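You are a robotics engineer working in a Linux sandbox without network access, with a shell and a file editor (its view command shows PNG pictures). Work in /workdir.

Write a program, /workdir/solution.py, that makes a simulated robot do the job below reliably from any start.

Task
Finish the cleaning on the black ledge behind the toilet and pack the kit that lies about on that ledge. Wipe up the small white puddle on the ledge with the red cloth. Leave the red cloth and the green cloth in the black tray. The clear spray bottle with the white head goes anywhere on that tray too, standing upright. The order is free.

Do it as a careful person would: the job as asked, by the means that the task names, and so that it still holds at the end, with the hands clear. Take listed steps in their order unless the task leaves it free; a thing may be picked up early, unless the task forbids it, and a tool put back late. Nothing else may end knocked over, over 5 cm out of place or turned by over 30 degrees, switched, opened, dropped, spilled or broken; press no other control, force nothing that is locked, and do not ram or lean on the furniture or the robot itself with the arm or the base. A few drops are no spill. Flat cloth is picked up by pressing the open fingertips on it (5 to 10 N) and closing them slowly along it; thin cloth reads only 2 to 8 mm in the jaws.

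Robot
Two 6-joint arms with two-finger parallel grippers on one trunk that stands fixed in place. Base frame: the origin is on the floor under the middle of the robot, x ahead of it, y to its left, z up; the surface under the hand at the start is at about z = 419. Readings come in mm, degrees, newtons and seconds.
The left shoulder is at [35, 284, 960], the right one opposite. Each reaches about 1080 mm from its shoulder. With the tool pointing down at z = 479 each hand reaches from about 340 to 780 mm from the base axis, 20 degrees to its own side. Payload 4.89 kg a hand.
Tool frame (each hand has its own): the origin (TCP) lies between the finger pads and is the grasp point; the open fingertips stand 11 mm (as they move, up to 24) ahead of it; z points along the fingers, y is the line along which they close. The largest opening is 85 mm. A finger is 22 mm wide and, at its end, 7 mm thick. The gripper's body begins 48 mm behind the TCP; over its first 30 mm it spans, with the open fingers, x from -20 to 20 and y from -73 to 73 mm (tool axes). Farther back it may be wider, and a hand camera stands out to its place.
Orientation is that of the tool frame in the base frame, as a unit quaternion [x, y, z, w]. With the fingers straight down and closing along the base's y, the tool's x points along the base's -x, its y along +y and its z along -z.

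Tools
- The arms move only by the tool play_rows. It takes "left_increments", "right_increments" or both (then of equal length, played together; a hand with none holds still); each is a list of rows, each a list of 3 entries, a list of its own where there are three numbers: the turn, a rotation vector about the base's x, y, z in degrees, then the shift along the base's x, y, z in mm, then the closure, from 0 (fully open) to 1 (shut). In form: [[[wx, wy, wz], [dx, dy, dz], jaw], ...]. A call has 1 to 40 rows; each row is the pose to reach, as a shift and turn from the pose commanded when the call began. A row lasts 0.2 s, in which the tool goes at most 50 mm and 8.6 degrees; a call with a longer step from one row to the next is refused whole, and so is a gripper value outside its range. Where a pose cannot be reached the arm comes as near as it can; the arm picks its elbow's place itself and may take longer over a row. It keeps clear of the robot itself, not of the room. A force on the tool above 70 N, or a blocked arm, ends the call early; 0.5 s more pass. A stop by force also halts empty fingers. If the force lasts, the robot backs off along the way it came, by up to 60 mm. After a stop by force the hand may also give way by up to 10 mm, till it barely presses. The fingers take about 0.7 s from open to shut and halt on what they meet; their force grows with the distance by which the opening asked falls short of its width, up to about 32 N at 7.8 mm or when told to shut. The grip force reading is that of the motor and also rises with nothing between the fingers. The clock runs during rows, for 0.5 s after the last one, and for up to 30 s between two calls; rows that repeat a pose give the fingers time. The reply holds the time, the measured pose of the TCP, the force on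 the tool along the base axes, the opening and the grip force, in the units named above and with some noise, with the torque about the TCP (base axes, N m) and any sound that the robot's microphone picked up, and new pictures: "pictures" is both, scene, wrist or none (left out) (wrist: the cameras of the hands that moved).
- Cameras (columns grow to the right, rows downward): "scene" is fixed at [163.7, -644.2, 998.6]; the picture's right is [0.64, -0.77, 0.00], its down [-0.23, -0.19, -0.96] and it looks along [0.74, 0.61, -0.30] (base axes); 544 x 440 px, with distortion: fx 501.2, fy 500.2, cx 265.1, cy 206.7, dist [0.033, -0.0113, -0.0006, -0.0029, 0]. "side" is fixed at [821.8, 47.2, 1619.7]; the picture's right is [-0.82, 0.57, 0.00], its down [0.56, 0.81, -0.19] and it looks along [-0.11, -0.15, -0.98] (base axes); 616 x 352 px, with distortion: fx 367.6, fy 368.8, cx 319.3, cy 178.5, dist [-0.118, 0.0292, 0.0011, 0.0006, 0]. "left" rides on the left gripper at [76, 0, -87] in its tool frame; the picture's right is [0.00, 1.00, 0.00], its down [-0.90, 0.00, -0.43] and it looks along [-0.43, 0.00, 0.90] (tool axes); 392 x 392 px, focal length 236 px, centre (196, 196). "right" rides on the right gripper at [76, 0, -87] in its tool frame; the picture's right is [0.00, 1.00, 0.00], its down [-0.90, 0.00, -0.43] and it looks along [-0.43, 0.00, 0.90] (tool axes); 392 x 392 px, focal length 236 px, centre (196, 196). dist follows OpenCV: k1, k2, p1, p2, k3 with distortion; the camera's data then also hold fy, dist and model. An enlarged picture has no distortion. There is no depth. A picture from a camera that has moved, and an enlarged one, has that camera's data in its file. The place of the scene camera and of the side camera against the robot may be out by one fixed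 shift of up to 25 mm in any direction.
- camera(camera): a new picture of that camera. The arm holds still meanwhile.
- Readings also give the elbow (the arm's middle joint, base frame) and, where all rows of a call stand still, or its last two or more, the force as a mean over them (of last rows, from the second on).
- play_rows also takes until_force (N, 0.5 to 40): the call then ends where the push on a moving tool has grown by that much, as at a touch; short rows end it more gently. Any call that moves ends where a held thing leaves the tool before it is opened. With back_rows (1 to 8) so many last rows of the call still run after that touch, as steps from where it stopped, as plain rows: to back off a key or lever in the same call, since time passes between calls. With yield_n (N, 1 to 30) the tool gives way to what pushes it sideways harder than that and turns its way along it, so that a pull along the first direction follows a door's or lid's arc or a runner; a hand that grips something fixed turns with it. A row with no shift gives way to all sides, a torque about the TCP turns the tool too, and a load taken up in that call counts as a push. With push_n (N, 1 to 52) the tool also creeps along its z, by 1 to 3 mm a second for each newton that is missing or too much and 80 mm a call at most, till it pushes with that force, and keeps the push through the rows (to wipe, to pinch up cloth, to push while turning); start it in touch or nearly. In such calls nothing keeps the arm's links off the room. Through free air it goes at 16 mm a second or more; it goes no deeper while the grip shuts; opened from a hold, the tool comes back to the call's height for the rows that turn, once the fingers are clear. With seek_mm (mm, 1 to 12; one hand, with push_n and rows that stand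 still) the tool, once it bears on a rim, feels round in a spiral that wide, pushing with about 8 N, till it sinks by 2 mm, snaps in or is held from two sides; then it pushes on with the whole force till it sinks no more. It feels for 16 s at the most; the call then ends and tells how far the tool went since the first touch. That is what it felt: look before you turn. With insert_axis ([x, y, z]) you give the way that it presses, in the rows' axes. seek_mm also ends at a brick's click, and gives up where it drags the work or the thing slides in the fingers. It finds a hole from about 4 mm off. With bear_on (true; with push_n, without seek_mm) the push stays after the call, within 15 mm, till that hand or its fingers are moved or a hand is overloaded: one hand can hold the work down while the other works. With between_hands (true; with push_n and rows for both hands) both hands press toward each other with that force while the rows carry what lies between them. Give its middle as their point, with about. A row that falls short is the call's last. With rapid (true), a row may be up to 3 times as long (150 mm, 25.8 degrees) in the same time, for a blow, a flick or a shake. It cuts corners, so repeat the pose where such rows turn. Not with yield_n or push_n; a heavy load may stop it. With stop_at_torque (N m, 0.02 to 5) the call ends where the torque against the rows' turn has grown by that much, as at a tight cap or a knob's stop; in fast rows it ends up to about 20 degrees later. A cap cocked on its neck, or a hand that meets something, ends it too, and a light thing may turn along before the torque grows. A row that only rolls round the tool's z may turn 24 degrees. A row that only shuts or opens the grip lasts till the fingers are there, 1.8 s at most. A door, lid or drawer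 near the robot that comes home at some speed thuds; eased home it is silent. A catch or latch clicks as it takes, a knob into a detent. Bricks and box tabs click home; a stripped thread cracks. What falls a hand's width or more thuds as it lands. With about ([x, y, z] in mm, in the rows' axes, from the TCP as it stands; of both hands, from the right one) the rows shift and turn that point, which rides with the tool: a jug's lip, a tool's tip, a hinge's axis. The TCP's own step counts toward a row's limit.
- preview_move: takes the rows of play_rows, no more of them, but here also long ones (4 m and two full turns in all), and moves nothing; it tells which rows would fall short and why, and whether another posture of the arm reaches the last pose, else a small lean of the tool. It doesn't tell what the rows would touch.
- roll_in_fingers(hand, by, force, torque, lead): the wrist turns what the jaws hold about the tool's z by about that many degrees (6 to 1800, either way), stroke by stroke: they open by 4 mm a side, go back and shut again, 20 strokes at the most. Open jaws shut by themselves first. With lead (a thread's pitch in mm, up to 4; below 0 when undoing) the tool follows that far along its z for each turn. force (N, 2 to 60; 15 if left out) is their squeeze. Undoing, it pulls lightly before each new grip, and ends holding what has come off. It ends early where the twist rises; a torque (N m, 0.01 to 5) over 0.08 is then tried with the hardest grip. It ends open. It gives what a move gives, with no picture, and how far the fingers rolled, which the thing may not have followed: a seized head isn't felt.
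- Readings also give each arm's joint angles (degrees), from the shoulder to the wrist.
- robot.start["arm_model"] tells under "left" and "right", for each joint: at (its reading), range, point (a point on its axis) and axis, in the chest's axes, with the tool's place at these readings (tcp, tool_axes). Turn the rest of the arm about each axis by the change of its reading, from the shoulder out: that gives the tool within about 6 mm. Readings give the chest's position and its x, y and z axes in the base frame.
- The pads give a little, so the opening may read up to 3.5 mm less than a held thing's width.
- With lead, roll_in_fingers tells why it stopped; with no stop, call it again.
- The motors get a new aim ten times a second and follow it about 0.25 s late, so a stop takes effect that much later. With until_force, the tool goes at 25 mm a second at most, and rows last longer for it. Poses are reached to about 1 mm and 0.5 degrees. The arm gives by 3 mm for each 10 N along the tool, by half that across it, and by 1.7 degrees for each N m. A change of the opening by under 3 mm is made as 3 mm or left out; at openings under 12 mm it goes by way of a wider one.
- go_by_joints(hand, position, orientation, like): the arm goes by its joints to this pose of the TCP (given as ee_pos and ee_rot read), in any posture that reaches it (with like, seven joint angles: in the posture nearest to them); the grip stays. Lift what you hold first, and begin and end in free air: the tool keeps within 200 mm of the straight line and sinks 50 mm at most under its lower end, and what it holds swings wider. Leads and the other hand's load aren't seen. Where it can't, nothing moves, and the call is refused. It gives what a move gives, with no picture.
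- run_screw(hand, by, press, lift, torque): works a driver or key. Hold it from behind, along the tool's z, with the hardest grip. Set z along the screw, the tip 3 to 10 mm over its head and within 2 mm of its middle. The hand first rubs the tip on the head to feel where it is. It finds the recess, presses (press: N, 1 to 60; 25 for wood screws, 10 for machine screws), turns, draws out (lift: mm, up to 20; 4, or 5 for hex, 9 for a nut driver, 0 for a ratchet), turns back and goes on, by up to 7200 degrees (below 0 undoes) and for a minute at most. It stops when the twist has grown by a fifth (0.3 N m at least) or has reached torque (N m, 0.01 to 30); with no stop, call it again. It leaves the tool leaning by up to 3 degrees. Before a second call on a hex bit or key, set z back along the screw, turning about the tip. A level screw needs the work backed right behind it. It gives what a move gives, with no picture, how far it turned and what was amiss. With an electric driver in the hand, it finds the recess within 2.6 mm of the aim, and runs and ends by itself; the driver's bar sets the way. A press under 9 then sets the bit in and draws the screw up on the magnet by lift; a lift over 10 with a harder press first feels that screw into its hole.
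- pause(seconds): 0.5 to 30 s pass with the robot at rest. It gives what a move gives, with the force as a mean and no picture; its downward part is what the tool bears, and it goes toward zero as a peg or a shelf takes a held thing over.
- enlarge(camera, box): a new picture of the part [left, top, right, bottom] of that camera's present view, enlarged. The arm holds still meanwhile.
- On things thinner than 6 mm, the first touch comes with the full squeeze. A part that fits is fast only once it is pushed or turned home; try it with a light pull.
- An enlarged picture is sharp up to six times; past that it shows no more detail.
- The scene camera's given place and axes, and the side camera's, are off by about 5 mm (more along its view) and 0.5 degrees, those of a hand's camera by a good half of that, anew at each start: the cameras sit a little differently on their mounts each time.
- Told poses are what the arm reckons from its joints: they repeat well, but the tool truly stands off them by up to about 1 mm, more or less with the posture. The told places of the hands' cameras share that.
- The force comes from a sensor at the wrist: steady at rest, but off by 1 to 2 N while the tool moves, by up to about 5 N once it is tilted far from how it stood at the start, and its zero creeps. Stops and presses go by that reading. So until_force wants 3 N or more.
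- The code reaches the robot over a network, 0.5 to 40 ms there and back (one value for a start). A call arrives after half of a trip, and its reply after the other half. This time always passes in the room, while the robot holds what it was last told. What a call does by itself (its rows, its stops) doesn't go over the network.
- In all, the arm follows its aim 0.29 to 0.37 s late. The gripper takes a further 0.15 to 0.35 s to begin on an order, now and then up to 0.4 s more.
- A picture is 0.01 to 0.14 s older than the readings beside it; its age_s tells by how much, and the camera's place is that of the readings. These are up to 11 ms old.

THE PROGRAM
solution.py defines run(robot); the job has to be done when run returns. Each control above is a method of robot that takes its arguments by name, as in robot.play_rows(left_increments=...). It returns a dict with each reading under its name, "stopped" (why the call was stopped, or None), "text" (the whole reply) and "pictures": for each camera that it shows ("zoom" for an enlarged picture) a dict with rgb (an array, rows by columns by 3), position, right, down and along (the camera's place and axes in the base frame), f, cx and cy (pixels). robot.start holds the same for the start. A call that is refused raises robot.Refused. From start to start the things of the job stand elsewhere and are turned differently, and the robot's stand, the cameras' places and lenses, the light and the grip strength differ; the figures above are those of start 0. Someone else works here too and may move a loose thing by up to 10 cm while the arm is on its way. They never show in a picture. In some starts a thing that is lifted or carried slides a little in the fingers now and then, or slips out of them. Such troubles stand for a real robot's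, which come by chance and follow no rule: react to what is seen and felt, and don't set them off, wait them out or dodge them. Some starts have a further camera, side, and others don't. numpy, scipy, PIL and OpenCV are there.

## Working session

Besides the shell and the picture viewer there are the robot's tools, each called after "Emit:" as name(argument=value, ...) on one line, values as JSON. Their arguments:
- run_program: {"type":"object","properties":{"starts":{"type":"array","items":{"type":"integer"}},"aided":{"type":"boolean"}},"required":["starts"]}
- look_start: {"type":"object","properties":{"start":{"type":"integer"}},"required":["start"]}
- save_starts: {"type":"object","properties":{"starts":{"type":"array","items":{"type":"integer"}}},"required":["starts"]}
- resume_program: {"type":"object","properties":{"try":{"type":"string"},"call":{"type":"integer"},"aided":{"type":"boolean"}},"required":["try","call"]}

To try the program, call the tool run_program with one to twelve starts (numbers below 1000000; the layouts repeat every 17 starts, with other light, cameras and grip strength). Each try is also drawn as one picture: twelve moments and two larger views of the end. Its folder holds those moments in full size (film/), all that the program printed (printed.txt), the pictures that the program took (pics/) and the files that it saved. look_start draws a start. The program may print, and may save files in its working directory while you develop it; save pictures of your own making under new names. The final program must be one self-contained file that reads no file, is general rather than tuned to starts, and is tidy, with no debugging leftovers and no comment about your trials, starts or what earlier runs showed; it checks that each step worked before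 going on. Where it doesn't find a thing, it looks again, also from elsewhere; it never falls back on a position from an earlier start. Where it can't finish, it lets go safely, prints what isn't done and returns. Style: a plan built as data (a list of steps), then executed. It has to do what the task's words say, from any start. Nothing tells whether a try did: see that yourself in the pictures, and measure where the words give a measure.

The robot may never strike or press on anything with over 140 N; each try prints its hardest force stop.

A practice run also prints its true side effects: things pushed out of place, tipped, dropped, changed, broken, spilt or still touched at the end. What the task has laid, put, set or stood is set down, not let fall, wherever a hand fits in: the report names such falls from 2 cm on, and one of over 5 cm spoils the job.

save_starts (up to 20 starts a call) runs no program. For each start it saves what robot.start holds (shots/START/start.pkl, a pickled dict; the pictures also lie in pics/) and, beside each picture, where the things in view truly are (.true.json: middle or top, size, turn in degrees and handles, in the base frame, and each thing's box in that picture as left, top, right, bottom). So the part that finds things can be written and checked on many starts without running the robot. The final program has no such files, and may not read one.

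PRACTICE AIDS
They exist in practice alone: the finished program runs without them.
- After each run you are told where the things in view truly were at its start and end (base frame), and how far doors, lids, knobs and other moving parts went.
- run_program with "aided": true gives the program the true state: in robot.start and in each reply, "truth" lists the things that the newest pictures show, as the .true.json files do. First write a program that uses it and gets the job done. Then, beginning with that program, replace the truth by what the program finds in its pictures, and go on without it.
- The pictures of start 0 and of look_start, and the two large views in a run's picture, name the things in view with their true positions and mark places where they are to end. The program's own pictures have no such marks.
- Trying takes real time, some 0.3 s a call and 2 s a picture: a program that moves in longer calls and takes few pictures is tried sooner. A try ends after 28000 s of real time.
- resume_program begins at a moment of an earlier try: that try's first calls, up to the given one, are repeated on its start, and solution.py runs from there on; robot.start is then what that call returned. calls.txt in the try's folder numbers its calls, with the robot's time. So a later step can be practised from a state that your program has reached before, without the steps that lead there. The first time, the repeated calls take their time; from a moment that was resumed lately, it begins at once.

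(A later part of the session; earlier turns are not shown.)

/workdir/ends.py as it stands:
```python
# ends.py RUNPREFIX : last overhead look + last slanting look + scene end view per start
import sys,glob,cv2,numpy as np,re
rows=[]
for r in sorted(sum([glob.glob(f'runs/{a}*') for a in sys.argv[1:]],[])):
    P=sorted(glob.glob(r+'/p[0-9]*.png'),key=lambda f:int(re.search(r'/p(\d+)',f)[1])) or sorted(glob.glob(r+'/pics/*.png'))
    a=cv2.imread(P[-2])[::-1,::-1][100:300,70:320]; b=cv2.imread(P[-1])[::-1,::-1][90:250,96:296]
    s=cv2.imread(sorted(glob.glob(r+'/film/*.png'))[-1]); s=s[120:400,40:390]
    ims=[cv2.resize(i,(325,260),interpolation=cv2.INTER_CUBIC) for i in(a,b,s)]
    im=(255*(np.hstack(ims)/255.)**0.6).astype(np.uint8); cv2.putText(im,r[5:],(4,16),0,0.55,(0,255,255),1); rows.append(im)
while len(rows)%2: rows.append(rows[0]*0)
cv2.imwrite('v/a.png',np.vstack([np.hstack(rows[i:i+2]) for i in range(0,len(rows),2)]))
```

Emit:
run_program(starts=[64,65,66,68,69,70,71,72,73,75,79,84])

```text
start 64: the program ran to its end; ended at 188 s after 112 calls; force stops 0; side effects: none; picture: runs/011_start64/film.png
truly, at the start (base frame, mm): cleaning cloth middle [960.0, -291.0, 595.0], its own corners [[887.0, -240.0, 591.0], [886.0, -251.0, 591.0], [886.0, -249.0, 595.0], [892.0, -240.0, 596.0]], 27% lying open; tray middle [909.0, 47.0, 597.0], turned -95.0 degrees; cleaning cloth middle [964.0, -513.0, 598.0], its own corners [[909.0, -413.0, 591.0], [907.0, -429.0, 596.0], [892.0, -427.0, 599.0], [917.0, -417.0, 605.0]], 28% lying open; plain spray bottle middle [970.0, -385.0, 671.0], turned -90.0 degrees; flush button middle [985.0, -290.0, 998.0], slid to -0.0 (shut 0.0, open 12.0)
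truly, at the end (base frame, mm): cleaning cloth middle [935.0, 118.0, 614.0], its own corners [[868.0, 134.0, 594.0], [878.0, 158.0, 600.0], [878.0, 164.0, 604.0], [882.0, 163.0, 600.0]], 16% lying open; tray middle [909.0, 47.0, 597.0], turned -95.0 degrees; cleaning cloth middle [877.0, 17.0, 613.0], its own corners [[825.0, 80.0, 596.0], [825.0, 68.0, 601.0], [814.0, 83.0, 606.0], [838.0, 88.0, 607.0]], 20% lying open; plain spray bottle middle [972.0, -38.0, 675.0], turned -90.0 degrees; flush button middle [985.0, -290.0, 998.0], slid to -0.0 (shut 0.0, open 12.0); plain spray head middle [972.0, -32.0, 699.0], turned -90.0 degrees; plain spray trigger middle [972.0, -13.0, 767.0], turned to -0.0 degrees (shut 0.0, open 22.0); hand spray middle [818.0, 102.0, 445.0], turned -90.0 degrees
truly, parts that move: flush button slides from 0 (shut) to 12 (open) mm: -0 at the start, -0 to -0 on the way, -0 at the end; plain spray trigger turns from 0 (shut) to 22 (open) degrees: -0 at the start, -0 to -0 on the way, -0 at the end; hand spray trigger turns from 0 (shut) to 10 (open) degrees: -0 at the start, -0 to -0 on the way, -0 at the end; toilet lid turns from 0 (shut) to 99 (open) degrees: -0 at the start, -0 to -0 on the way, -0 at the end; toilet seat turns from 0 (shut) to 97 (open) degrees: -0 at the start, -0 to -0 on the way, -0 at the end; angle valve knob turns from 0 (shut) to 90 (open) degrees: 90 at the start, 90 to 90 on the way, 90 at the end
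find the ledge and the kit
wipe up the puddle with the red cloth
lay the red cloth in the tray
stand the spray bottle on the tray
lay the green cloth in the tray
All done.

start 65: the program ran to its end; ended at 347 s after 240 calls; force stops 0; side effects: none; picture: runs/011_start65/film.png
truly, at the start (base frame, mm): cleaning cloth middle [960.0, -191.0, 595.0], its own corners [[887.0, -140.0, 591.0], [886.0, -151.0, 591.0], [886.0, -149.0, 595.0], [892.0, -140.0, 596.0]], 27% lying open; tray middle [923.0, 169.0, 597.0], turned 97.0 degrees; cleaning cloth middle [964.0, -413.0, 598.0], its own corners [[909.0, -313.0, 591.0], [907.0, -329.0, 596.0], [892.0, -327.0, 599.0], [917.0, -317.0, 605.0]], 28% lying open; plain spray bottle middle [970.0, -285.0, 671.0], turned -90.0 degrees; hand spray middle [818.0, 202.0, 445.0], turned -90.0 degrees; hand spray trigger middle [860.0, 202.0, 465.0], turned to -0.0 degrees (shut 0.0, open 10.0)
truly, at the end (base frame, mm): cleaning cloth middle [946.0, 123.0, 613.0], its own corners [[875.0, 122.0, 601.0], [875.0, 122.0, 613.0], [873.0, 125.0, 614.0], [882.0, 125.0, 600.0]], 17% lying open; tray middle [923.0, 169.0, 597.0], turned 97.0 degrees; cleaning cloth middle [903.0, 204.0, 617.0], its own corners [[872.0, 181.0, 595.0], [830.0, 218.0, 595.0], [825.0, 205.0, 595.0], [829.0, 229.0, 600.0]], 19% lying open; plain spray bottle middle [975.0, 250.0, 675.0], turned -87.0 degrees; plain spray head middle [975.0, 256.0, 699.0], turned -87.0 degrees; plain spray trigger middle [974.0, 275.0, 767.0], turned to -0.0 degrees (shut 0.0, open 22.0); flush button middle [985.0, -190.0, 998.0], slid to -0.0 (shut 0.0, open 12.0); hand spray middle [818.0, 202.0, 445.0], turned -90.0 degrees;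 hand spray trigger middle [860.0, 202.0, 465.0], turned to -0.0 degrees (shut 0.0, open 10.0)
truly, parts that move: hand spray trigger turns from 0 (shut) to 10 (open) degrees: -0 at the start, -0 to -0 on the way, -0 at the end; plain spray trigger turns from 0 (shut) to 22 (open) degrees: -0 at the start, -0 to -0 on the way, -0 at the end; flush button slides from 0 (shut) to 12 (open) mm: -0 at the start, -0 to -0 on the way, -0 at the end; toilet lid turns from 0 (shut) to 99 (open) degrees: -0 at the start, -0 to -0 on the way, -0 at the end; toilet seat turns from 0 (shut) to 97 (open) degrees: -0 at the start, -0 to -0 on the way, -0 at the end; angle valve knob turns from 0 (shut) to 90 (open) degrees: 90 at the start, 90 to 90 on the way, 90 at the end
find the ledge and the kit
wipe up the puddle with the red cloth
lay the red cloth in the tray
stand the spray bottle on the tray
  setback: the bottle is no longer where it was
stand the spray bottle on the tray
  setback: the bottle is no longer where it was
stand the spray bottle on the tray
  setback: the bottle is no longer where it was
stand the spray bottle on the tray
  setback: the bottle is no longer where it was
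stand the spray bottle on the tray
lay the green cloth in the tray
  setback: the spray bottle was not found standing on the ledge or the tray
stand the spray bottle on the tray
  setback: the spray bottle was not found standing on the ledge or the tray
stand the spray bottle on the tray
  setback: the spray bottle was not found standing on the ledge or the tray
stand the spray bottle on the tray
  setback: the spray bottle was not found standing on the ledge or the tray
stand the spray bottle on the tray
  setback: the spray bottle was not found standing on the ledge or the tray
NOT DONE: stand the spray bottle on the tray

start 66: the program ran to its end; ended at 204 s after 120 calls; force stops 0; side effects: none; picture: runs/011_start66/film.png
truly, at the start (base frame, mm): cleaning cloth middle [860.0, -241.0, 595.0], its own corners [[787.0, -190.0, 591.0], [786.0, -201.0, 591.0], [786.0, -199.0, 595.0], [792.0, -190.0, 596.0]], 27% lying open; tray middle [843.0, 109.0, 597.0], turned 89.0 degrees; cleaning cloth middle [864.0, -463.0, 598.0], its own corners [[809.0, -363.0, 591.0], [807.0, -379.0, 596.0], [792.0, -377.0, 599.0], [817.0, -367.0, 605.0]], 28% lying open; plain spray bottle middle [870.0, -335.0, 671.0], turned -90.0 degrees; plain spray head middle [870.0, -329.0, 695.0], turned -90.0 degrees; plain spray trigger middle [870.0, -310.0, 763.0], turned to -0.0 degrees (shut 0.0, open 22.0); flush button middle [885.0, -240.0, 998.0], slid to -0.0 (shut 0.0, open 12.0); hand spray middle [718.0, 152.0, 445.0], turned -90.0 degrees; hand spray trigger middle [760.0, 152.0, 465.0], turned to -0.0 degrees (shut 0.0, open 10.0)
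truly, at the end (base frame, mm): cleaning cloth middle [873.0, 181.0, 609.0], its own corners [[806.0, 190.0, 594.0], [814.0, 210.0, 595.0], [817.0, 230.0, 601.0], [829.0, 229.0, 599.0]], 18% lying open; tray middle [843.0, 109.0, 597.0], turned 89.0 degrees; cleaning cloth middle [828.0, 139.0, 617.0], its own corners [[775.0, 220.0, 596.0], [775.0, 199.0, 600.0], [758.0, 198.0, 601.0], [779.0, 207.0, 609.0]], 23% lying open; plain spray bottle middle [900.0, 28.0, 675.0], turned -89.0 degrees; flush button middle [885.0, -240.0, 998.0], slid to -0.0 (shut 0.0, open 12.0); plain spray trigger middle [899.0, 53.0, 767.0], turned to -0.0 degrees (shut 0.0, open 22.0); plain spray head middle [900.0, 34.0, 699.0], turned -89.0 degrees; hand spray middle [718.0, 152.0, 445.0], turned -90.0 degrees; hand spray trigger middle [760.0, 152.0, 465.0], turned to -0.0 degrees (shut 0.0, open 10.0)
truly, parts that move: plain spray trigger turns from 0 (shut) to 22 (open) degrees: -0 at the start, -0 to -0 on the way, -0 at the end; flush button slides from 0 (shut) to 12 (open) mm: -0 at the start, -0 to -0 on the way, -0 at the end; hand spray trigger turns from 0 (shut) to 10 (open) degrees: -0 at the start, -0 to -0 on the way, -0 at the end; toilet lid turns from 0 (shut) to 99 (open) degrees: -0 at the start, -0 to -0 on the way, -0 at the end; toilet seat turns from 0 (shut) to 97 (open) degrees: -0 at the start, -0 to -0 on the way, -0 at the end; angle valve knob turns from 0 (shut) to 90 (open) degrees: 90 at the start, 90 to 90 on the way, 90 at the end
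find the ledge and the kit
wipe up the puddle with the red cloth
lay the red cloth in the tray
stand the spray bottle on the tray
lay the green cloth in the tray
All done.

start 68: the program ran to its end; ended at 220 s after 129 calls; force stops 0; side effects: none; picture: runs/011_start68/film.png
truly, at the start (base frame, mm): cleaning cloth middle [860.0, -241.0, 595.0], its own corners [[787.0, -189.0, 591.0], [786.0, -201.0, 591.0], [786.0, -199.0, 595.0], [792.0, -189.0, 596.0]], 27% lying open; tray middle [835.0, 182.0, 597.0], turned -95.0 degrees; cleaning cloth middle [864.0, -463.0, 598.0], its own corners [[809.0, -363.0, 591.0], [807.0, -378.0, 596.0], [792.0, -377.0, 599.0], [817.0, -367.0, 605.0]], 28% lying open; plain spray bottle middle [870.0, -335.0, 671.0], turned -90.0 degrees; plain spray head middle [870.0, -329.0, 695.0], turned -90.0 degrees; plain spray trigger middle [870.0, -310.0, 763.0], turned to -0.0 degrees (shut 0.0, open 22.0); flush button middle [885.0, -240.0, 998.0], slid to -0.0 (shut 0.0, open 12.0); squeegee middle [640.0, -860.0, 812.0], turned -2.0 degrees
truly, at the end (base frame, mm): cleaning cloth middle [875.0, 242.0, 610.0], its own corners [[812.0, 246.0, 594.0], [820.0, 275.0, 596.0], [821.0, 278.0, 597.0], [829.0, 289.0, 594.0]], 18% lying open; tray middle [835.0, 182.0, 597.0], turned -95.0 degrees; cleaning cloth middle [811.0, 146.0, 613.0], its own corners [[756.0, 209.0, 595.0], [755.0, 195.0, 600.0], [742.0, 202.0, 603.0], [766.0, 212.0, 606.0]], 20% lying open; plain spray bottle middle [892.0, 94.0, 675.0], turned -78.0 degrees; flush button middle [885.0, -240.0, 998.0], slid to -0.0 (shut 0.0, open 12.0); plain spray trigger middle [887.0, 118.0, 767.0], turned to -0.0 degrees (shut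 0.0, open 22.0); plain spray head middle [891.0, 100.0, 699.0], turned -78.0 degrees; hand spray middle [718.0, 152.0, 445.0], turned -90.0 degrees; hand spray trigger middle [760.0, 152.0, 465.0], turned to -0.0 degrees (shut 0.0, open 10.0)
truly, parts that move: plain spray trigger turns from 0 (shut) to 22 (open) degrees: -0 at the start, -0 to -0 on the way, -0 at the end; flush button slides from 0 (shut) to 12 (open) mm: -0 at the start, -0 to -0 on the way, -0 at the end; hand spray trigger turns from 0 (shut) to 10 (open) degrees: -0 at the start, -0 to -0 on the way, -0 at the end; toilet lid turns from 0 (shut) to 99 (open) degrees: -0 at the start, -0 to -0 on the way, -0 at the end; toilet seat turns from 0 (shut) to 97 (open) degrees: -0 at the start, -0 to -0 on the way, -0 at the end; angle valve knob turns from 0 (shut) to 90 (open) degrees: 90 at the start, 90 to 90 on the way, 90 at the end
find the ledge and the kit
wipe up the puddle with the red cloth
lay the red cloth in the tray
stand the spray bottle on the tray
lay the green cloth in the tray
All done.

start 69: the program ran to its end; ended at 216 s after 129 calls; force stops 0; side effects: none; picture: runs/011_start69/film.png
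truly, at the start (base frame, mm): cleaning cloth middle [910.0, -241.0, 595.0], its own corners [[837.0, -189.0, 591.0], [836.0, -201.0, 591.0], [836.0, -199.0, 595.0], [842.0, -189.0, 596.0]], 27% lying open; tray middle [864.0, 159.0, 597.0], turned -98.0 degrees; cleaning cloth middle [914.0, -463.0, 598.0], its own corners [[859.0, -363.0, 591.0], [857.0, -378.0, 596.0], [842.0, -377.0, 599.0], [867.0, -367.0, 605.0]], 28% lying open; plain spray bottle middle [920.0, -335.0, 671.0], turned -90.0 degrees; plain spray head middle [920.0, -329.0, 695.0], turned -90.0 degrees; plain spray trigger middle [920.0, -310.0, 763.0], turned to -0.0 degrees (shut 0.0, open 22.0); flush button middle [935.0, -240.0, 998.0], slid to -0.0 (shut 0.0, open 12.0)
truly, at the end (base frame, mm): cleaning cloth middle [899.0, 211.0, 611.0], its own corners [[853.0, 233.0, 594.0], [836.0, 247.0, 604.0], [836.0, 251.0, 607.0], [844.0, 258.0, 600.0]], 19% lying open; tray middle [864.0, 159.0, 597.0], turned -98.0 degrees; cleaning cloth middle [826.0, 131.0, 614.0], its own corners [[775.0, 199.0, 598.0], [774.0, 186.0, 600.0], [760.0, 190.0, 609.0], [785.0, 196.0, 609.0]], 20% lying open; plain spray bottle middle [915.0, 73.0, 675.0], turned -82.0 degrees; plain spray trigger middle [912.0, 98.0, 767.0], turned to -0.0 degrees (shut 0.0, open 22.0); flush button middle [935.0, -240.0, 998.0], slid to -0.0 (shut 0.0, open 12.0); plain spray head middle [915.0, 79.0, 699.0], turned -82.0 degrees; hand spray middle [768.0, 152.0, 445.0], turned -90.0 degrees; hand spray trigger middle [810.0, 152.0, 465.0], turned to -0.0 degrees (shut 0.0, open 10.0)
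truly, parts that move: plain spray trigger turns from 0 (shut) to 22 (open) degrees: -0 at the start, -0 to -0 on the way, -0 at the end; flush button slides from 0 (shut) to 12 (open) mm: -0 at the start, -0 to -0 on the way, -0 at the end; hand spray trigger turns from 0 (shut) to 10 (open) degrees: -0 at the start, -0 to -0 on the way, -0 at the end; toilet lid turns from 0 (shut) to 99 (open) degrees: -0 at the start, -0 to -0 on the way, -0 at the end; toilet seat turns from 0 (shut) to 97 (open) degrees: -0 at the start, -0 to -0 on the way, -0 at the end; angle valve knob turns from 0 (shut) to 90 (open) degrees: 90 at the start, 90 to 90 on the way, 90 at the end
find the ledge and the kit
wipe up the puddle with the red cloth
lay the red cloth in the tray
stand the spray bottle on the tray
lay the green cloth in the tray
All done.

start 70: the program ran to its end; ended at 191 s after 112 calls; force stops 0; side effects: none; picture: runs/011_start70/film.png
truly, at the start (base frame, mm): cleaning cloth middle [810.0, -191.0, 595.0], its own corners [[737.0, -140.0, 591.0], [736.0, -151.0, 591.0], [736.0, -149.0, 595.0], [742.0, -140.0, 596.0]], 27% lying open; tray middle [769.0, 242.0, 597.0], turned 79.0 degrees; cleaning cloth middle [814.0, -413.0, 598.0], its own corners [[759.0, -313.0, 591.0], [757.0, -329.0, 596.0], [742.0, -327.0, 599.0], [767.0, -317.0, 605.0]], 28% lying open; plain spray bottle middle [820.0, -285.0, 671.0], turned -90.0 degrees; plain spray head middle [820.0, -279.0, 695.0], turned -90.0 degrees; plain spray trigger middle [820.0, -260.0, 763.0], turned to -0.0 degrees (shut 0.0, open 22.0); flush button middle [835.0, -190.0, 998.0], slid to -0.0 (shut 0.0, open 12.0)
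truly, at the end (base frame, mm): cleaning cloth middle [778.0, 173.0, 609.0], its own corners [[710.0, 191.0, 596.0], [714.0, 199.0, 609.0], [714.0, 205.0, 616.0], [722.0, 205.0, 611.0]], 18% lying open; tray middle [769.0, 242.0, 597.0], turned 79.0 degrees; cleaning cloth middle [736.0, 273.0, 615.0], its own corners [[676.0, 291.0, 610.0], [677.0, 289.0, 614.0], [653.0, 307.0, 610.0], [671.0, 321.0, 610.0]], 20% lying open; plain spray bottle middle [840.0, 271.0, 675.0], turned -59.0 degrees; plain spray trigger middle [827.0, 292.0, 767.0], turned to -0.0 degrees (shut 0.0, open 22.0); plain spray head middle [837.0, 276.0, 699.0], turned -59.0 degrees; flush button middle [835.0, -190.0, 998.0], slid to -0.0 (shut 0.0, open 12.0); hand spray middle [668.0, 202.0, 445.0], turned -90.0 degrees; hand spray trigger middle [710.0, 202.0, 465.0], turned to -0.0 degrees (shut 0.0, open 10.0)
truly, parts that move: plain spray trigger turns from 0 (shut) to 22 (open) degrees: -0 at the start, -0 to -0 on the way, -0 at the end; flush button slides from 0 (shut) to 12 (open) mm: -0 at the start, -0 to -0 on the way, -0 at the end; hand spray trigger turns from 0 (shut) to 10 (open) degrees: -0 at the start, -0 to -0 on the way, -0 at the end; toilet lid turns from 0 (shut) to 99 (open) degrees: -0 at the start, -0 to -0 on the way, -0 at the end; angle valve knob turns from 0 (shut) to 90 (open) degrees: 90 at the start, 90 to 90 on the way, 90 at the end
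find the ledge and the kit
wipe up the puddle with the red cloth
lay the red cloth in the tray
stand the spray bottle on the tray
lay the green cloth in the tray
All done.

start 71: the program ran to its end; ended at 268 s after 154 calls; force stops 0; side effects: none; picture: runs/011_start71/film.png
truly, at the start (base frame, mm): cleaning cloth middle [960.0, -141.0, 595.0], its own corners [[887.0, -90.0, 591.0], [886.0, -101.0, 591.0], [886.0, -99.0, 595.0], [892.0, -90.0, 596.0]], 27% lying open; tray middle [919.0, 270.0, 597.0], turned -2.0 degrees; cleaning cloth middle [964.0, -363.0, 598.0], its own corners [[909.0, -263.0, 591.0], [907.0, -279.0, 596.0], [892.0, -277.0, 599.0], [917.0, -267.0, 605.0]], 28% lying open; plain spray bottle middle [970.0, -235.0, 671.0], turned -90.0 degrees; plain spray head middle [970.0, -229.0, 695.0], turned -90.0 degrees; plain spray trigger middle [970.0, -210.0, 763.0], turned to -0.0 degrees (shut 0.0, open 22.0); flush button middle [985.0, -140.0, 998.0], slid to -0.0 (shut 0.0, open 12.0)
truly, at the end (base frame, mm): cleaning cloth middle [960.0, 213.0, 614.0], its own corners [[895.0, 226.0, 594.0], [892.0, 234.0, 594.0], [890.0, 235.0, 596.0], [896.0, 245.0, 594.0]], 17% lying open; tray middle [919.0, 270.0, 597.0], turned -2.0 degrees; cleaning cloth middle [875.0, 279.0, 612.0], its own corners [[812.0, 338.0, 596.0], [816.0, 329.0, 600.0], [802.0, 334.0, 604.0], [826.0, 346.0, 609.0]], 21% lying open; plain spray bottle middle [998.0, 325.0, 675.0], turned -90.0 degrees; plain spray head middle [998.0, 331.0, 699.0], turned -90.0 degrees; plain spray trigger middle [998.0, 351.0, 767.0], turned to -0.0 degrees (shut 0.0, open 22.0); flush button middle [985.0, -140.0, 998.0], slid to -0.0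 (shut 0.0, open 12.0); hand spray middle [818.0, 252.0, 445.0], turned -90.0 degrees; hand spray trigger middle [860.0, 252.0, 465.0], turned to -0.0 degrees (shut 0.0, open 10.0)
truly, parts that move: plain spray trigger turns from 0 (shut) to 22 (open) degrees: -0 at the start, -0 to -0 on the way, -0 at the end; flush button slides from 0 (shut) to 12 (open) mm: -0 at the start, -0 to -0 on the way, -0 at the end; hand spray trigger turns from 0 (shut) to 10 (open) degrees: -0 at the start, -0 to -0 on the way, -0 at the end; toilet lid turns from 0 (shut) to 99 (open) degrees: -0 at the start, -0 to -0 on the way, -0 at the end; toilet seat turns from 0 (shut) to 97 (open) degrees: -0 at the start, -0 to -0 on the way, -0 at the end; angle valve knob turns from 0 (shut) to 90 (open) degrees: 90 at the start, 90 to 90 on the way, 90 at the end
find the ledge and the kit
wipe up the puddle with the red cloth
lay the red cloth in the tray
stand the spray bottle on the tray
lay the green cloth in the tray
All done.

start 72: the program ran to its end; ended at 224 s after 131 calls; force stops 0; side effects: none; picture: runs/011_start72/film.png
truly, at the start (base frame, mm): cleaning cloth middle [910.0, -141.0, 595.0], its own corners [[837.0, -89.0, 591.0], [836.0, -101.0, 591.0], [836.0, -99.0, 595.0], [842.0, -89.0, 596.0]], 27% lying open; tray middle [869.0, 223.0, 597.0], turned -103.0 degrees; cleaning cloth middle [914.0, -363.0, 598.0], its own corners [[859.0, -263.0, 591.0], [857.0, -278.0, 596.0], [842.0, -277.0, 599.0], [867.0, -267.0, 605.0]], 28% lying open; plain spray bottle middle [920.0, -235.0, 671.0], turned -90.0 degrees; plain spray head middle [920.0, -229.0, 695.0], turned -90.0 degrees; plain spray trigger middle [920.0, -210.0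, 763.0], turned to -0.0 degrees (shut 0.0, open 22.0); flush button middle [935.0, -140.0, 998.0], slid to -0.0 (shut 0.0, open 12.0); hand spray middle [768.0, 252.0, 445.0], turned -90.0 degrees; squeegee middle [690.0, -760.0, 812.0], turned -2.0 degrees; hand spray trigger middle [810.0, 252.0, 465.0], turned to -0.0 degrees (shut 0.0, open 10.0)
truly, at the end (base frame, mm): cleaning cloth middle [826.0, 177.0, 611.0], its own corners [[761.0, 162.0, 594.0], [762.0, 158.0, 597.0], [757.0, 158.0, 603.0], [761.0, 163.0, 601.0]], 19% lying open; tray middle [869.0, 223.0, 597.0], turned -103.0 degrees; cleaning cloth middle [913.0, 255.0, 615.0], its own corners [[855.0, 312.0, 595.0], [859.0, 305.0, 600.0], [845.0, 309.0, 604.0], [871.0, 321.0, 606.0]], 19% lying open; plain spray bottle middle [906.0, 129.0, 675.0], turned -75.0 degrees; plain spray trigger middle [900.0, 153.0, 767.0], turned to -0.0 degrees (shut 0.0, open 22.0); plain spray head middle [905.0, 135.0, 699.0], turned -75.0 degrees; flush button middle [935.0, -140.0, 998.0], slid to -0.0 (shut 0.0, open 12.0); hand spray middle [768.0, 252.0, 445.0], turned -90.0 degrees; hand spray trigger middle [810.0, 252.0, 465.0], turned to -0.0 degrees (shut 0.0, open 10.0)
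truly, parts that move: plain spray trigger turns from 0 (shut) to 22 (open) degrees: -0 at the start, -0 to -0 on the way, -0 at the end; flush button slides from 0 (shut) to 12 (open) mm: -0 at the start, -0 to -0 on the way, -0 at the end; hand spray trigger turns from 0 (shut) to 10 (open) degrees: -0 at the start, -0 to -0 on the way, -0 at the end; toilet lid turns from 0 (shut) to 99 (open) degrees: -0 at the start, -0 to -0 on the way, -0 at the end; angle valve knob turns from 0 (shut) to 90 (open) degrees: 90 at the start, 90 to 90 on the way, 90 at the end; toilet seat turns from 0 (shut) to 97 (open) degrees: -0 at the start, -0 to -0 on the way, -0 at the end
find the ledge and the kit
wipe up the puddle with the red cloth
lay the red cloth in the tray
stand the spray bottle on the tray
lay the green cloth in the tray
All done.

start 73: the program ran to its end; ended at 193 s after 110 calls; force stops 0; side effects: none; picture: runs/011_start73/film.png
truly, at the start (base frame, mm): cleaning cloth middle [810.0, -191.0, 595.0], its own corners [[737.0, -140.0, 591.0], [736.0, -151.0, 591.0], [736.0, -149.0, 595.0], [742.0, -140.0, 596.0]], 27% lying open; tray middle [775.0, 221.0, 597.0], turned -101.0 degrees; cleaning cloth middle [814.0, -413.0, 598.0], its own corners [[759.0, -313.0, 591.0], [757.0, -329.0, 596.0], [742.0, -327.0, 599.0], [767.0, -317.0, 605.0]], 28% lying open; plain spray bottle middle [820.0, -285.0, 671.0], turned -90.0 degrees; plain spray head middle [820.0, -279.0, 695.0], turned -90.0 degrees; flush button middle [835.0, -190.0, 998.0], slid to -0.0 (shut 0.0, open 12.0); plain spray trigger middle [820.0, -260.0, 763.0], turned to -0.0 degrees (shut 0.0, open 22.0); hand spray trigger middle [710.0, 202.0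, 465.0], turned to -0.0 degrees (shut 0.0, open 10.0); hand spray middle [668.0, 202.0, 445.0], turned -90.0 degrees
truly, at the end (base frame, mm): cleaning cloth middle [786.0, 155.0, 611.0], its own corners [[724.0, 189.0, 602.0], [726.0, 192.0, 617.0], [725.0, 194.0, 622.0], [731.0, 196.0, 617.0]], 17% lying open; tray middle [775.0, 221.0, 597.0], turned -101.0 degrees; cleaning cloth middle [745.0, 253.0, 616.0], its own corners [[685.0, 260.0, 602.0], [691.0, 277.0, 597.0], [667.0, 299.0, 616.0], [686.0, 304.0, 612.0]], 20% lying open; plain spray bottle middle [848.0, 270.0, 675.0], turned -58.0 degrees; plain spray trigger middle [834.0, 291.0, 767.0], turned to -0.0 degrees (shut 0.0, open 22.0); plain spray head middle [844.0, 275.0, 699.0], turned -58.0 degrees; flush button middle [835.0, -190.0, 998.0], slid to -0.0 (shut 0.0, open 12.0); hand spray middle [668.0, 202.0, 445.0], turned -90.0 degrees; hand spray trigger middle [710.0, 202.0, 465.0], turned to -0.0 degrees (shut 0.0, open 10.0)
truly, parts that move: flush button slides from 0 (shut) to 12 (open) mm: -0 at the start, -0 to -0 on the way, -0 at the end; plain spray trigger turns from 0 (shut) to 22 (open) degrees: -0 at the start, -0 to -0 on the way, -0 at the end; hand spray trigger turns from 0 (shut) to 10 (open) degrees: -0 at the start, -0 to -0 on the way, -0 at the end; toilet lid turns from 0 (shut) to 99 (open) degrees: -0 at the start, -0 to -0 on the way, -0 at the end; angle valve knob turns from 0 (shut) to 90 (open) degrees: 90 at the start, 90 to 90 on the way, 90 at the end
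find the ledge and the kit
wipe up the puddle with the red cloth
lay the red cloth in the tray
stand the spray bottle on the tray
lay the green cloth in the tray
All done.

start 75: the program ran to its end; ended at 298 s after 176 calls; force stops 0; side effects: none; picture: runs/011_start75/film.png
truly, at the start (base frame, mm): cleaning cloth middle [910.0, -241.0, 595.0], its own corners [[837.0, -189.0, 591.0], [836.0, -201.0, 591.0], [836.0, -199.0, 595.0], [842.0, -189.0, 596.0]], 27% lying open; tray middle [892.0, 117.0, 597.0], turned -90.0 degrees; cleaning cloth middle [914.0, -463.0, 598.0], its own corners [[859.0, -363.0, 591.0], [857.0, -378.0, 596.0], [842.0, -377.0, 599.0], [867.0, -367.0, 605.0]], 28% lying open; plain spray bottle middle [920.0, -335.0, 671.0], turned -90.0 degrees; plain spray head middle [920.0, -329.0, 695.0], turned -90.0 degrees; plain spray trigger middle [920.0, -310.0, 763.0], turned to -0.0 degrees (shut 0.0, open 22.0); flush button middle [935.0, -240.0, 998.0], slid to -0.0 (shut 0.0, open 12.0); hand spray middle [768.0, 152.0, 445.0], turned -90.0 degrees; hand spray trigger middle [810.0, 152.0, 465.0], turned to -0.0 degrees (shut 0.0, open 10.0)
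truly, at the end (base frame, mm): cleaning cloth middle [921.0, 75.0, 606.0], its own corners [[851.0, 83.0, 594.0], [866.0, 123.0, 594.0], [871.0, 136.0, 594.0], [878.0, 137.0, 594.0]], 18% lying open; tray middle [892.0, 89.0, 597.0], turned -91.0 degrees; cleaning cloth middle [876.0, 129.0, 619.0], its own corners [[817.0, 164.0, 595.0], [814.0, 167.0, 599.0], [800.0, 179.0, 599.0], [826.0, 197.0, 603.0]], 21% lying open; plain spray bottle middle [933.0, 7.0, 675.0], turned -95.0 degrees; flush button middle [935.0, -240.0, 998.0], slid to -0.0 (shut 0.0, open 12.0); plain spray trigger middle [936.0, 32.0, 767.0], turned to -0.0 degrees (shut 0.0, open 22.0); plain spray head middle [934.0, 13.0, 699.0], turned -95.0 degrees; hand spray middle [768.0, 152.0, 445.0], turned -90.0 degrees; hand spray trigger middle [810.0, 152.0, 465.0], turned to -0.0 degrees (shut 0.0, open 10.0)
truly, parts that move: plain spray trigger turns from 0 (shut) to 22 (open) degrees: -0 at the start, -0 to -0 on the way, -0 at the end; flush button slides from 0 (shut) to 12 (open) mm: -0 at the start, -0 to -0 on the way, -0 at the end; hand spray trigger turns from 0 (shut) to 10 (open) degrees: -0 at the start, -0 to -0 on the way, -0 at the end; toilet lid turns from 0 (shut) to 99 (open) degrees: -0 at the start, -0 to -0 on the way, -0 at the end; toilet seat turns from 0 (shut) to 97 (open) degrees: -0 at the start, -0 to -0 on the way, -0 at the end; angle valve knob turns from 0 (shut) to 90 (open) degrees: 90 at the start, 90 to 90 on the way, 90 at the end
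find the ledge and the kit
wipe up the puddle with the red cloth
lay the red cloth in the tray
  setback: the red cloth did not end up within the tray
lay the red cloth in the tray
stand the spray bottle on the tray
lay the green cloth in the tray
All done.

start 79: the program ran to its end; ended at 211 s after 127 calls; force stops 0; side effects: none; picture: runs/011_start79/film.png
truly, at the start (base frame, mm): cleaning cloth middle [910.0, -141.0, 595.0], its own corners [[837.0, -89.0, 591.0], [836.0, -101.0, 591.0], [836.0, -99.0, 595.0], [842.0, -89.0, 596.0]], 27% lying open; tray middle [879.0, 224.0, 597.0], turned 96.0 degrees; cleaning cloth middle [914.0, -363.0, 598.0], its own corners [[859.0, -263.0, 591.0], [857.0, -278.0, 596.0], [842.0, -277.0, 599.0], [867.0, -267.0, 605.0]], 28% lying open; plain spray bottle middle [920.0, -235.0, 671.0], turned -90.0 degrees; plain spray head middle [920.0, -229.0, 695.0], turned -90.0 degrees; plain spray trigger middle [920.0, -210.0, 763.0], turned to -0.0 degrees (shut 0.0, open 22.0); squeegee middle [690.0, -760.0, 812.0], turned -2.0 degrees; flush button middle [935.0, -140.0, 998.0], slid to -0.0 (shut 0.0, open 12.0)
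truly, at the end (base frame, mm): cleaning cloth middle [910.0, 160.0, 616.0], its own corners [[842.0, 171.0, 594.0], [841.0, 161.0, 601.0], [838.0, 163.0, 606.0], [843.0, 167.0, 603.0]], 15% lying open; tray middle [879.0, 224.0, 597.0], turned 96.0 degrees; cleaning cloth middle [852.0, 233.0, 617.0], its own corners [[820.0, 204.0, 595.0], [782.0, 260.0, 596.0], [766.0, 256.0, 609.0], [783.0, 273.0, 603.0]], 19% lying open; plain spray bottle middle [933.0, 305.0, 675.0], turned -92.0 degrees; plain spray head middle [934.0, 311.0, 699.0], turned -92.0 degrees; plain spray trigger middle [934.0, 330.0, 767.0], turned to -0.0 degrees (shut 0.0, open 22.0); flush button middle [935.0, -140.0, 998.0], slid to -0.0 (shut 0.0, open 12.0); hand spray middle [768.0, 252.0, 445.0], turned -90.0 degrees; hand spray trigger middle [810.0, 252.0, 465.0], turned to -0.0 degrees (shut 0.0, open 10.0)
truly, parts that move: plain spray trigger turns from 0 (shut) to 22 (open) degrees: -0 at the start, -0 to -0 on the way, -0 at the end; flush button slides from 0 (shut) to 12 (open) mm: -0 at the start, -0 to -0 on the way, -0 at the end; hand spray trigger turns from 0 (shut) to 10 (open) degrees: -0 at the start, -0 to -0 on the way, -0 at the end; toilet lid turns from 0 (shut) to 99 (open) degrees: -0 at the start, -0 to -0 on the way, -0 at the end; angle valve knob turns from 0 (shut) to 90 (open) degrees: 90 at the start, 90 to 90 on the way, 90 at the end; toilet seat turns from 0 (shut) to 97 (open) degrees: -0 at the start, -0 to -0 on the way, -0 at the end
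find the ledge and the kit
wipe up the puddle with the red cloth
lay the red cloth in the tray
stand the spray bottle on the tray
lay the green cloth in the tray
All done.

start 84: the program ran to its end; ended at 259 s after 154 calls; force stops 0; side effects: none; picture: runs/011_start84/film.png
truly, at the start (base frame, mm): cleaning cloth middle [960.0, -91.0, 595.0], its own corners [[887.0, -40.0, 591.0], [886.0, -51.0, 591.0], [886.0, -49.0, 595.0], [892.0, -40.0, 596.0]], 27% lying open; tray middle [925.0, 266.0, 597.0], turned 95.0 degrees; cleaning cloth middle [964.0, -313.0, 598.0], its own corners [[909.0, -213.0, 591.0], [907.0, -229.0, 596.0], [892.0, -227.0, 599.0], [917.0, -217.0, 605.0]], 28% lying open; plain spray bottle middle [970.0, -185.0, 671.0], turned -90.0 degrees; squeegee middle [740.0, -710.0, 812.0], turned -2.0 degrees; plain spray head middle [970.0, -179.0, 695.0], turned -90.0 degrees; plain spray trigger middle [970.0, -160.0, 763.0], turned to -0.0 degrees (shut 0.0, open 22.0)
truly, at the end (base frame, mm): cleaning cloth middle [950.0, 204.0, 619.0], its own corners [[888.0, 218.0, 594.0], [884.0, 214.0, 600.0], [882.0, 218.0, 603.0], [890.0, 221.0, 600.0]], 14% lying open; tray middle [925.0, 266.0, 597.0], turned 95.0 degrees; cleaning cloth middle [895.0, 295.0, 614.0], its own corners [[863.0, 267.0, 595.0], [831.0, 298.0, 596.0], [806.0, 320.0, 615.0], [823.0, 331.0, 605.0]], 21% lying open; plain spray bottle middle [982.0, 349.0, 675.0], turned -90.0 degrees; plain spray head middle [982.0, 355.0, 699.0], turned -90.0 degrees; plain spray trigger middle [982.0, 374.0, 767.0], turned to -0.0 degrees (shut 0.0, open 22.0); flush button middle [985.0, -90.0, 998.0], slid to -0.0 (shut 0.0, open 12.0);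 squeegee middle [740.0, -710.0, 812.0], turned -2.0 degrees; hand spray middle [818.0, 302.0, 445.0], turned -90.0 degrees; hand spray trigger middle [860.0, 302.0, 465.0], turned to -0.0 degrees (shut 0.0, open 10.0)
truly, parts that move: plain spray trigger turns from 0 (shut) to 22 (open) degrees: -0 at the start, -0 to -0 on the way, -0 at the end; flush button slides from 0 (shut) to 12 (open) mm: -0 at the start, -0 to -0 on the way, -0 at the end; hand spray trigger turns from 0 (shut) to 10 (open) degrees: -0 at the start, -0 to -0 on the way, -0 at the end; toilet lid turns from 0 (shut) to 99 (open) degrees: -0 at the start, -0 to -0 on the way, -0 at the end; angle valve knob turns from 0 (shut) to 90 (open) degrees: 90 at the start, 90 to 90 on the way, 90 at the end; toilet seat turns from 0 (shut) to 97 (open) degrees: -0 at the start, -0 to -0 on the way, -0 at the end
find the ledge and the kit
wipe up the puddle with the red cloth
lay the red cloth in the tray
stand the spray bottle on the tray
lay the green cloth in the tray
All done.
```

```bash
cd /workdir && python3 ends.py 011 && ls runs/011_start65 runs/011_start65/pics | head -150 && cat runs/011_start65/printed.txt
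```

```text
runs/011_start65:
calls.txt
film
film.png
pics
printed.txt
solution.py

runs/011_start65/pics:
000_left.json
000_left.png
000_right.json
000_right.png
000_scene.json
000_scene.png
000_side.json
000_side.png
004_right.json
004_right.png
007_right.json
007_right.png
009_left.json
009_left.png
013_right.json
013_right.png
015_right.json
015_right.png
018_right.json
018_right.png
020_right.json
020_right.png
022_right.json
022_right.png
026_right.json
026_right.png
028_right.json
028_right.png
045_left.json
045_left.png
047_left.json
047_left.png
052_left.json
052_left.png
063_left.json
063_left.png
066_left.json
066_left.png
068_left.json
068_left.png
072_right.json
072_right.png
074_right.json
074_right.png
077_right.json
077_right.png
090_right.json
090_right.png
094_left.json
094_left.png
096_left.json
096_left.png
098_left.json
098_left.png
102_right.json
102_right.png
106_left.json
106_left.png
108_left.json
108_left.png
110_left.json
110_left.png
114_right.json
114_right.png
118_left.json
118_left.png
120_left.json
120_left.png
122_left.json
122_left.png
126_right.json
126_right.png
129_left.json
129_left.png
131_left.json
131_left.png
134_left.json
134_left.png
137_right.json
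137_right.png
141_left.json
141_left.png
143_left.json
143_left.png
150_right.json
150_right.png
156_left.json
156_left.png
158_left.json
158_left.png
160_left.json
160_left.png
163_right.json
163_right.png
166_right.json
166_right.png
174_left.json
174_left.png
183_left.json
183_left.png
185_left.json
185_left.png
187_left.json
187_left.png
191_left.json
191_left.png
193_left.json
193_left.png
195_left.json
195_left.png
197_left.json
197_left.png
200_left.json
200_left.png
203_right.json
203_right.png
206_right.json
206_right.png
208_left.json
208_left.png
211_right.json
211_right.png
213_right.json
213_right.png
216_left.json
216_left.png
219_left.json
219_left.png
221_left.json
221_left.png
224_right.json
224_right.png
226_right.json
226_right.png
229_left.json
229_left.png
231_left.json
231_left.png
234_left.json
234_left.png
237_right.json
find the ledge and the kit
wipe up the puddle with the red cloth
lay the red cloth in the tray
stand the spray bottle on the tray
  setback: the bottle is no longer where it was
stand the spray bottle on the tray
  setback: the bottle is no longer where it was
stand the spray bottle on the tray
  setback: the bottle is no longer where it was
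stand the spray bottle on the tray
  setback: the bottle is no longer where it was
stand the spray bottle on the tray
lay the green cloth in the tray
  setback: the spray bottle was not found standing on the ledge or the tray
stand the spray bottle on the tray
  setback: the spray bottle was not found standing on the ledge or the tray
stand the spray bottle on the tray
  setback: the spray bottle was not found standing on the ledge or the tray
stand the spray bottle on the tray
  setback: the spray bottle was not found standing on the ledge or the tray
stand the spray bottle on the tray
  setback: the spray bottle was not found standing on the ledge or the tray
NOT DONE: stand the spray bottle on the tray
```

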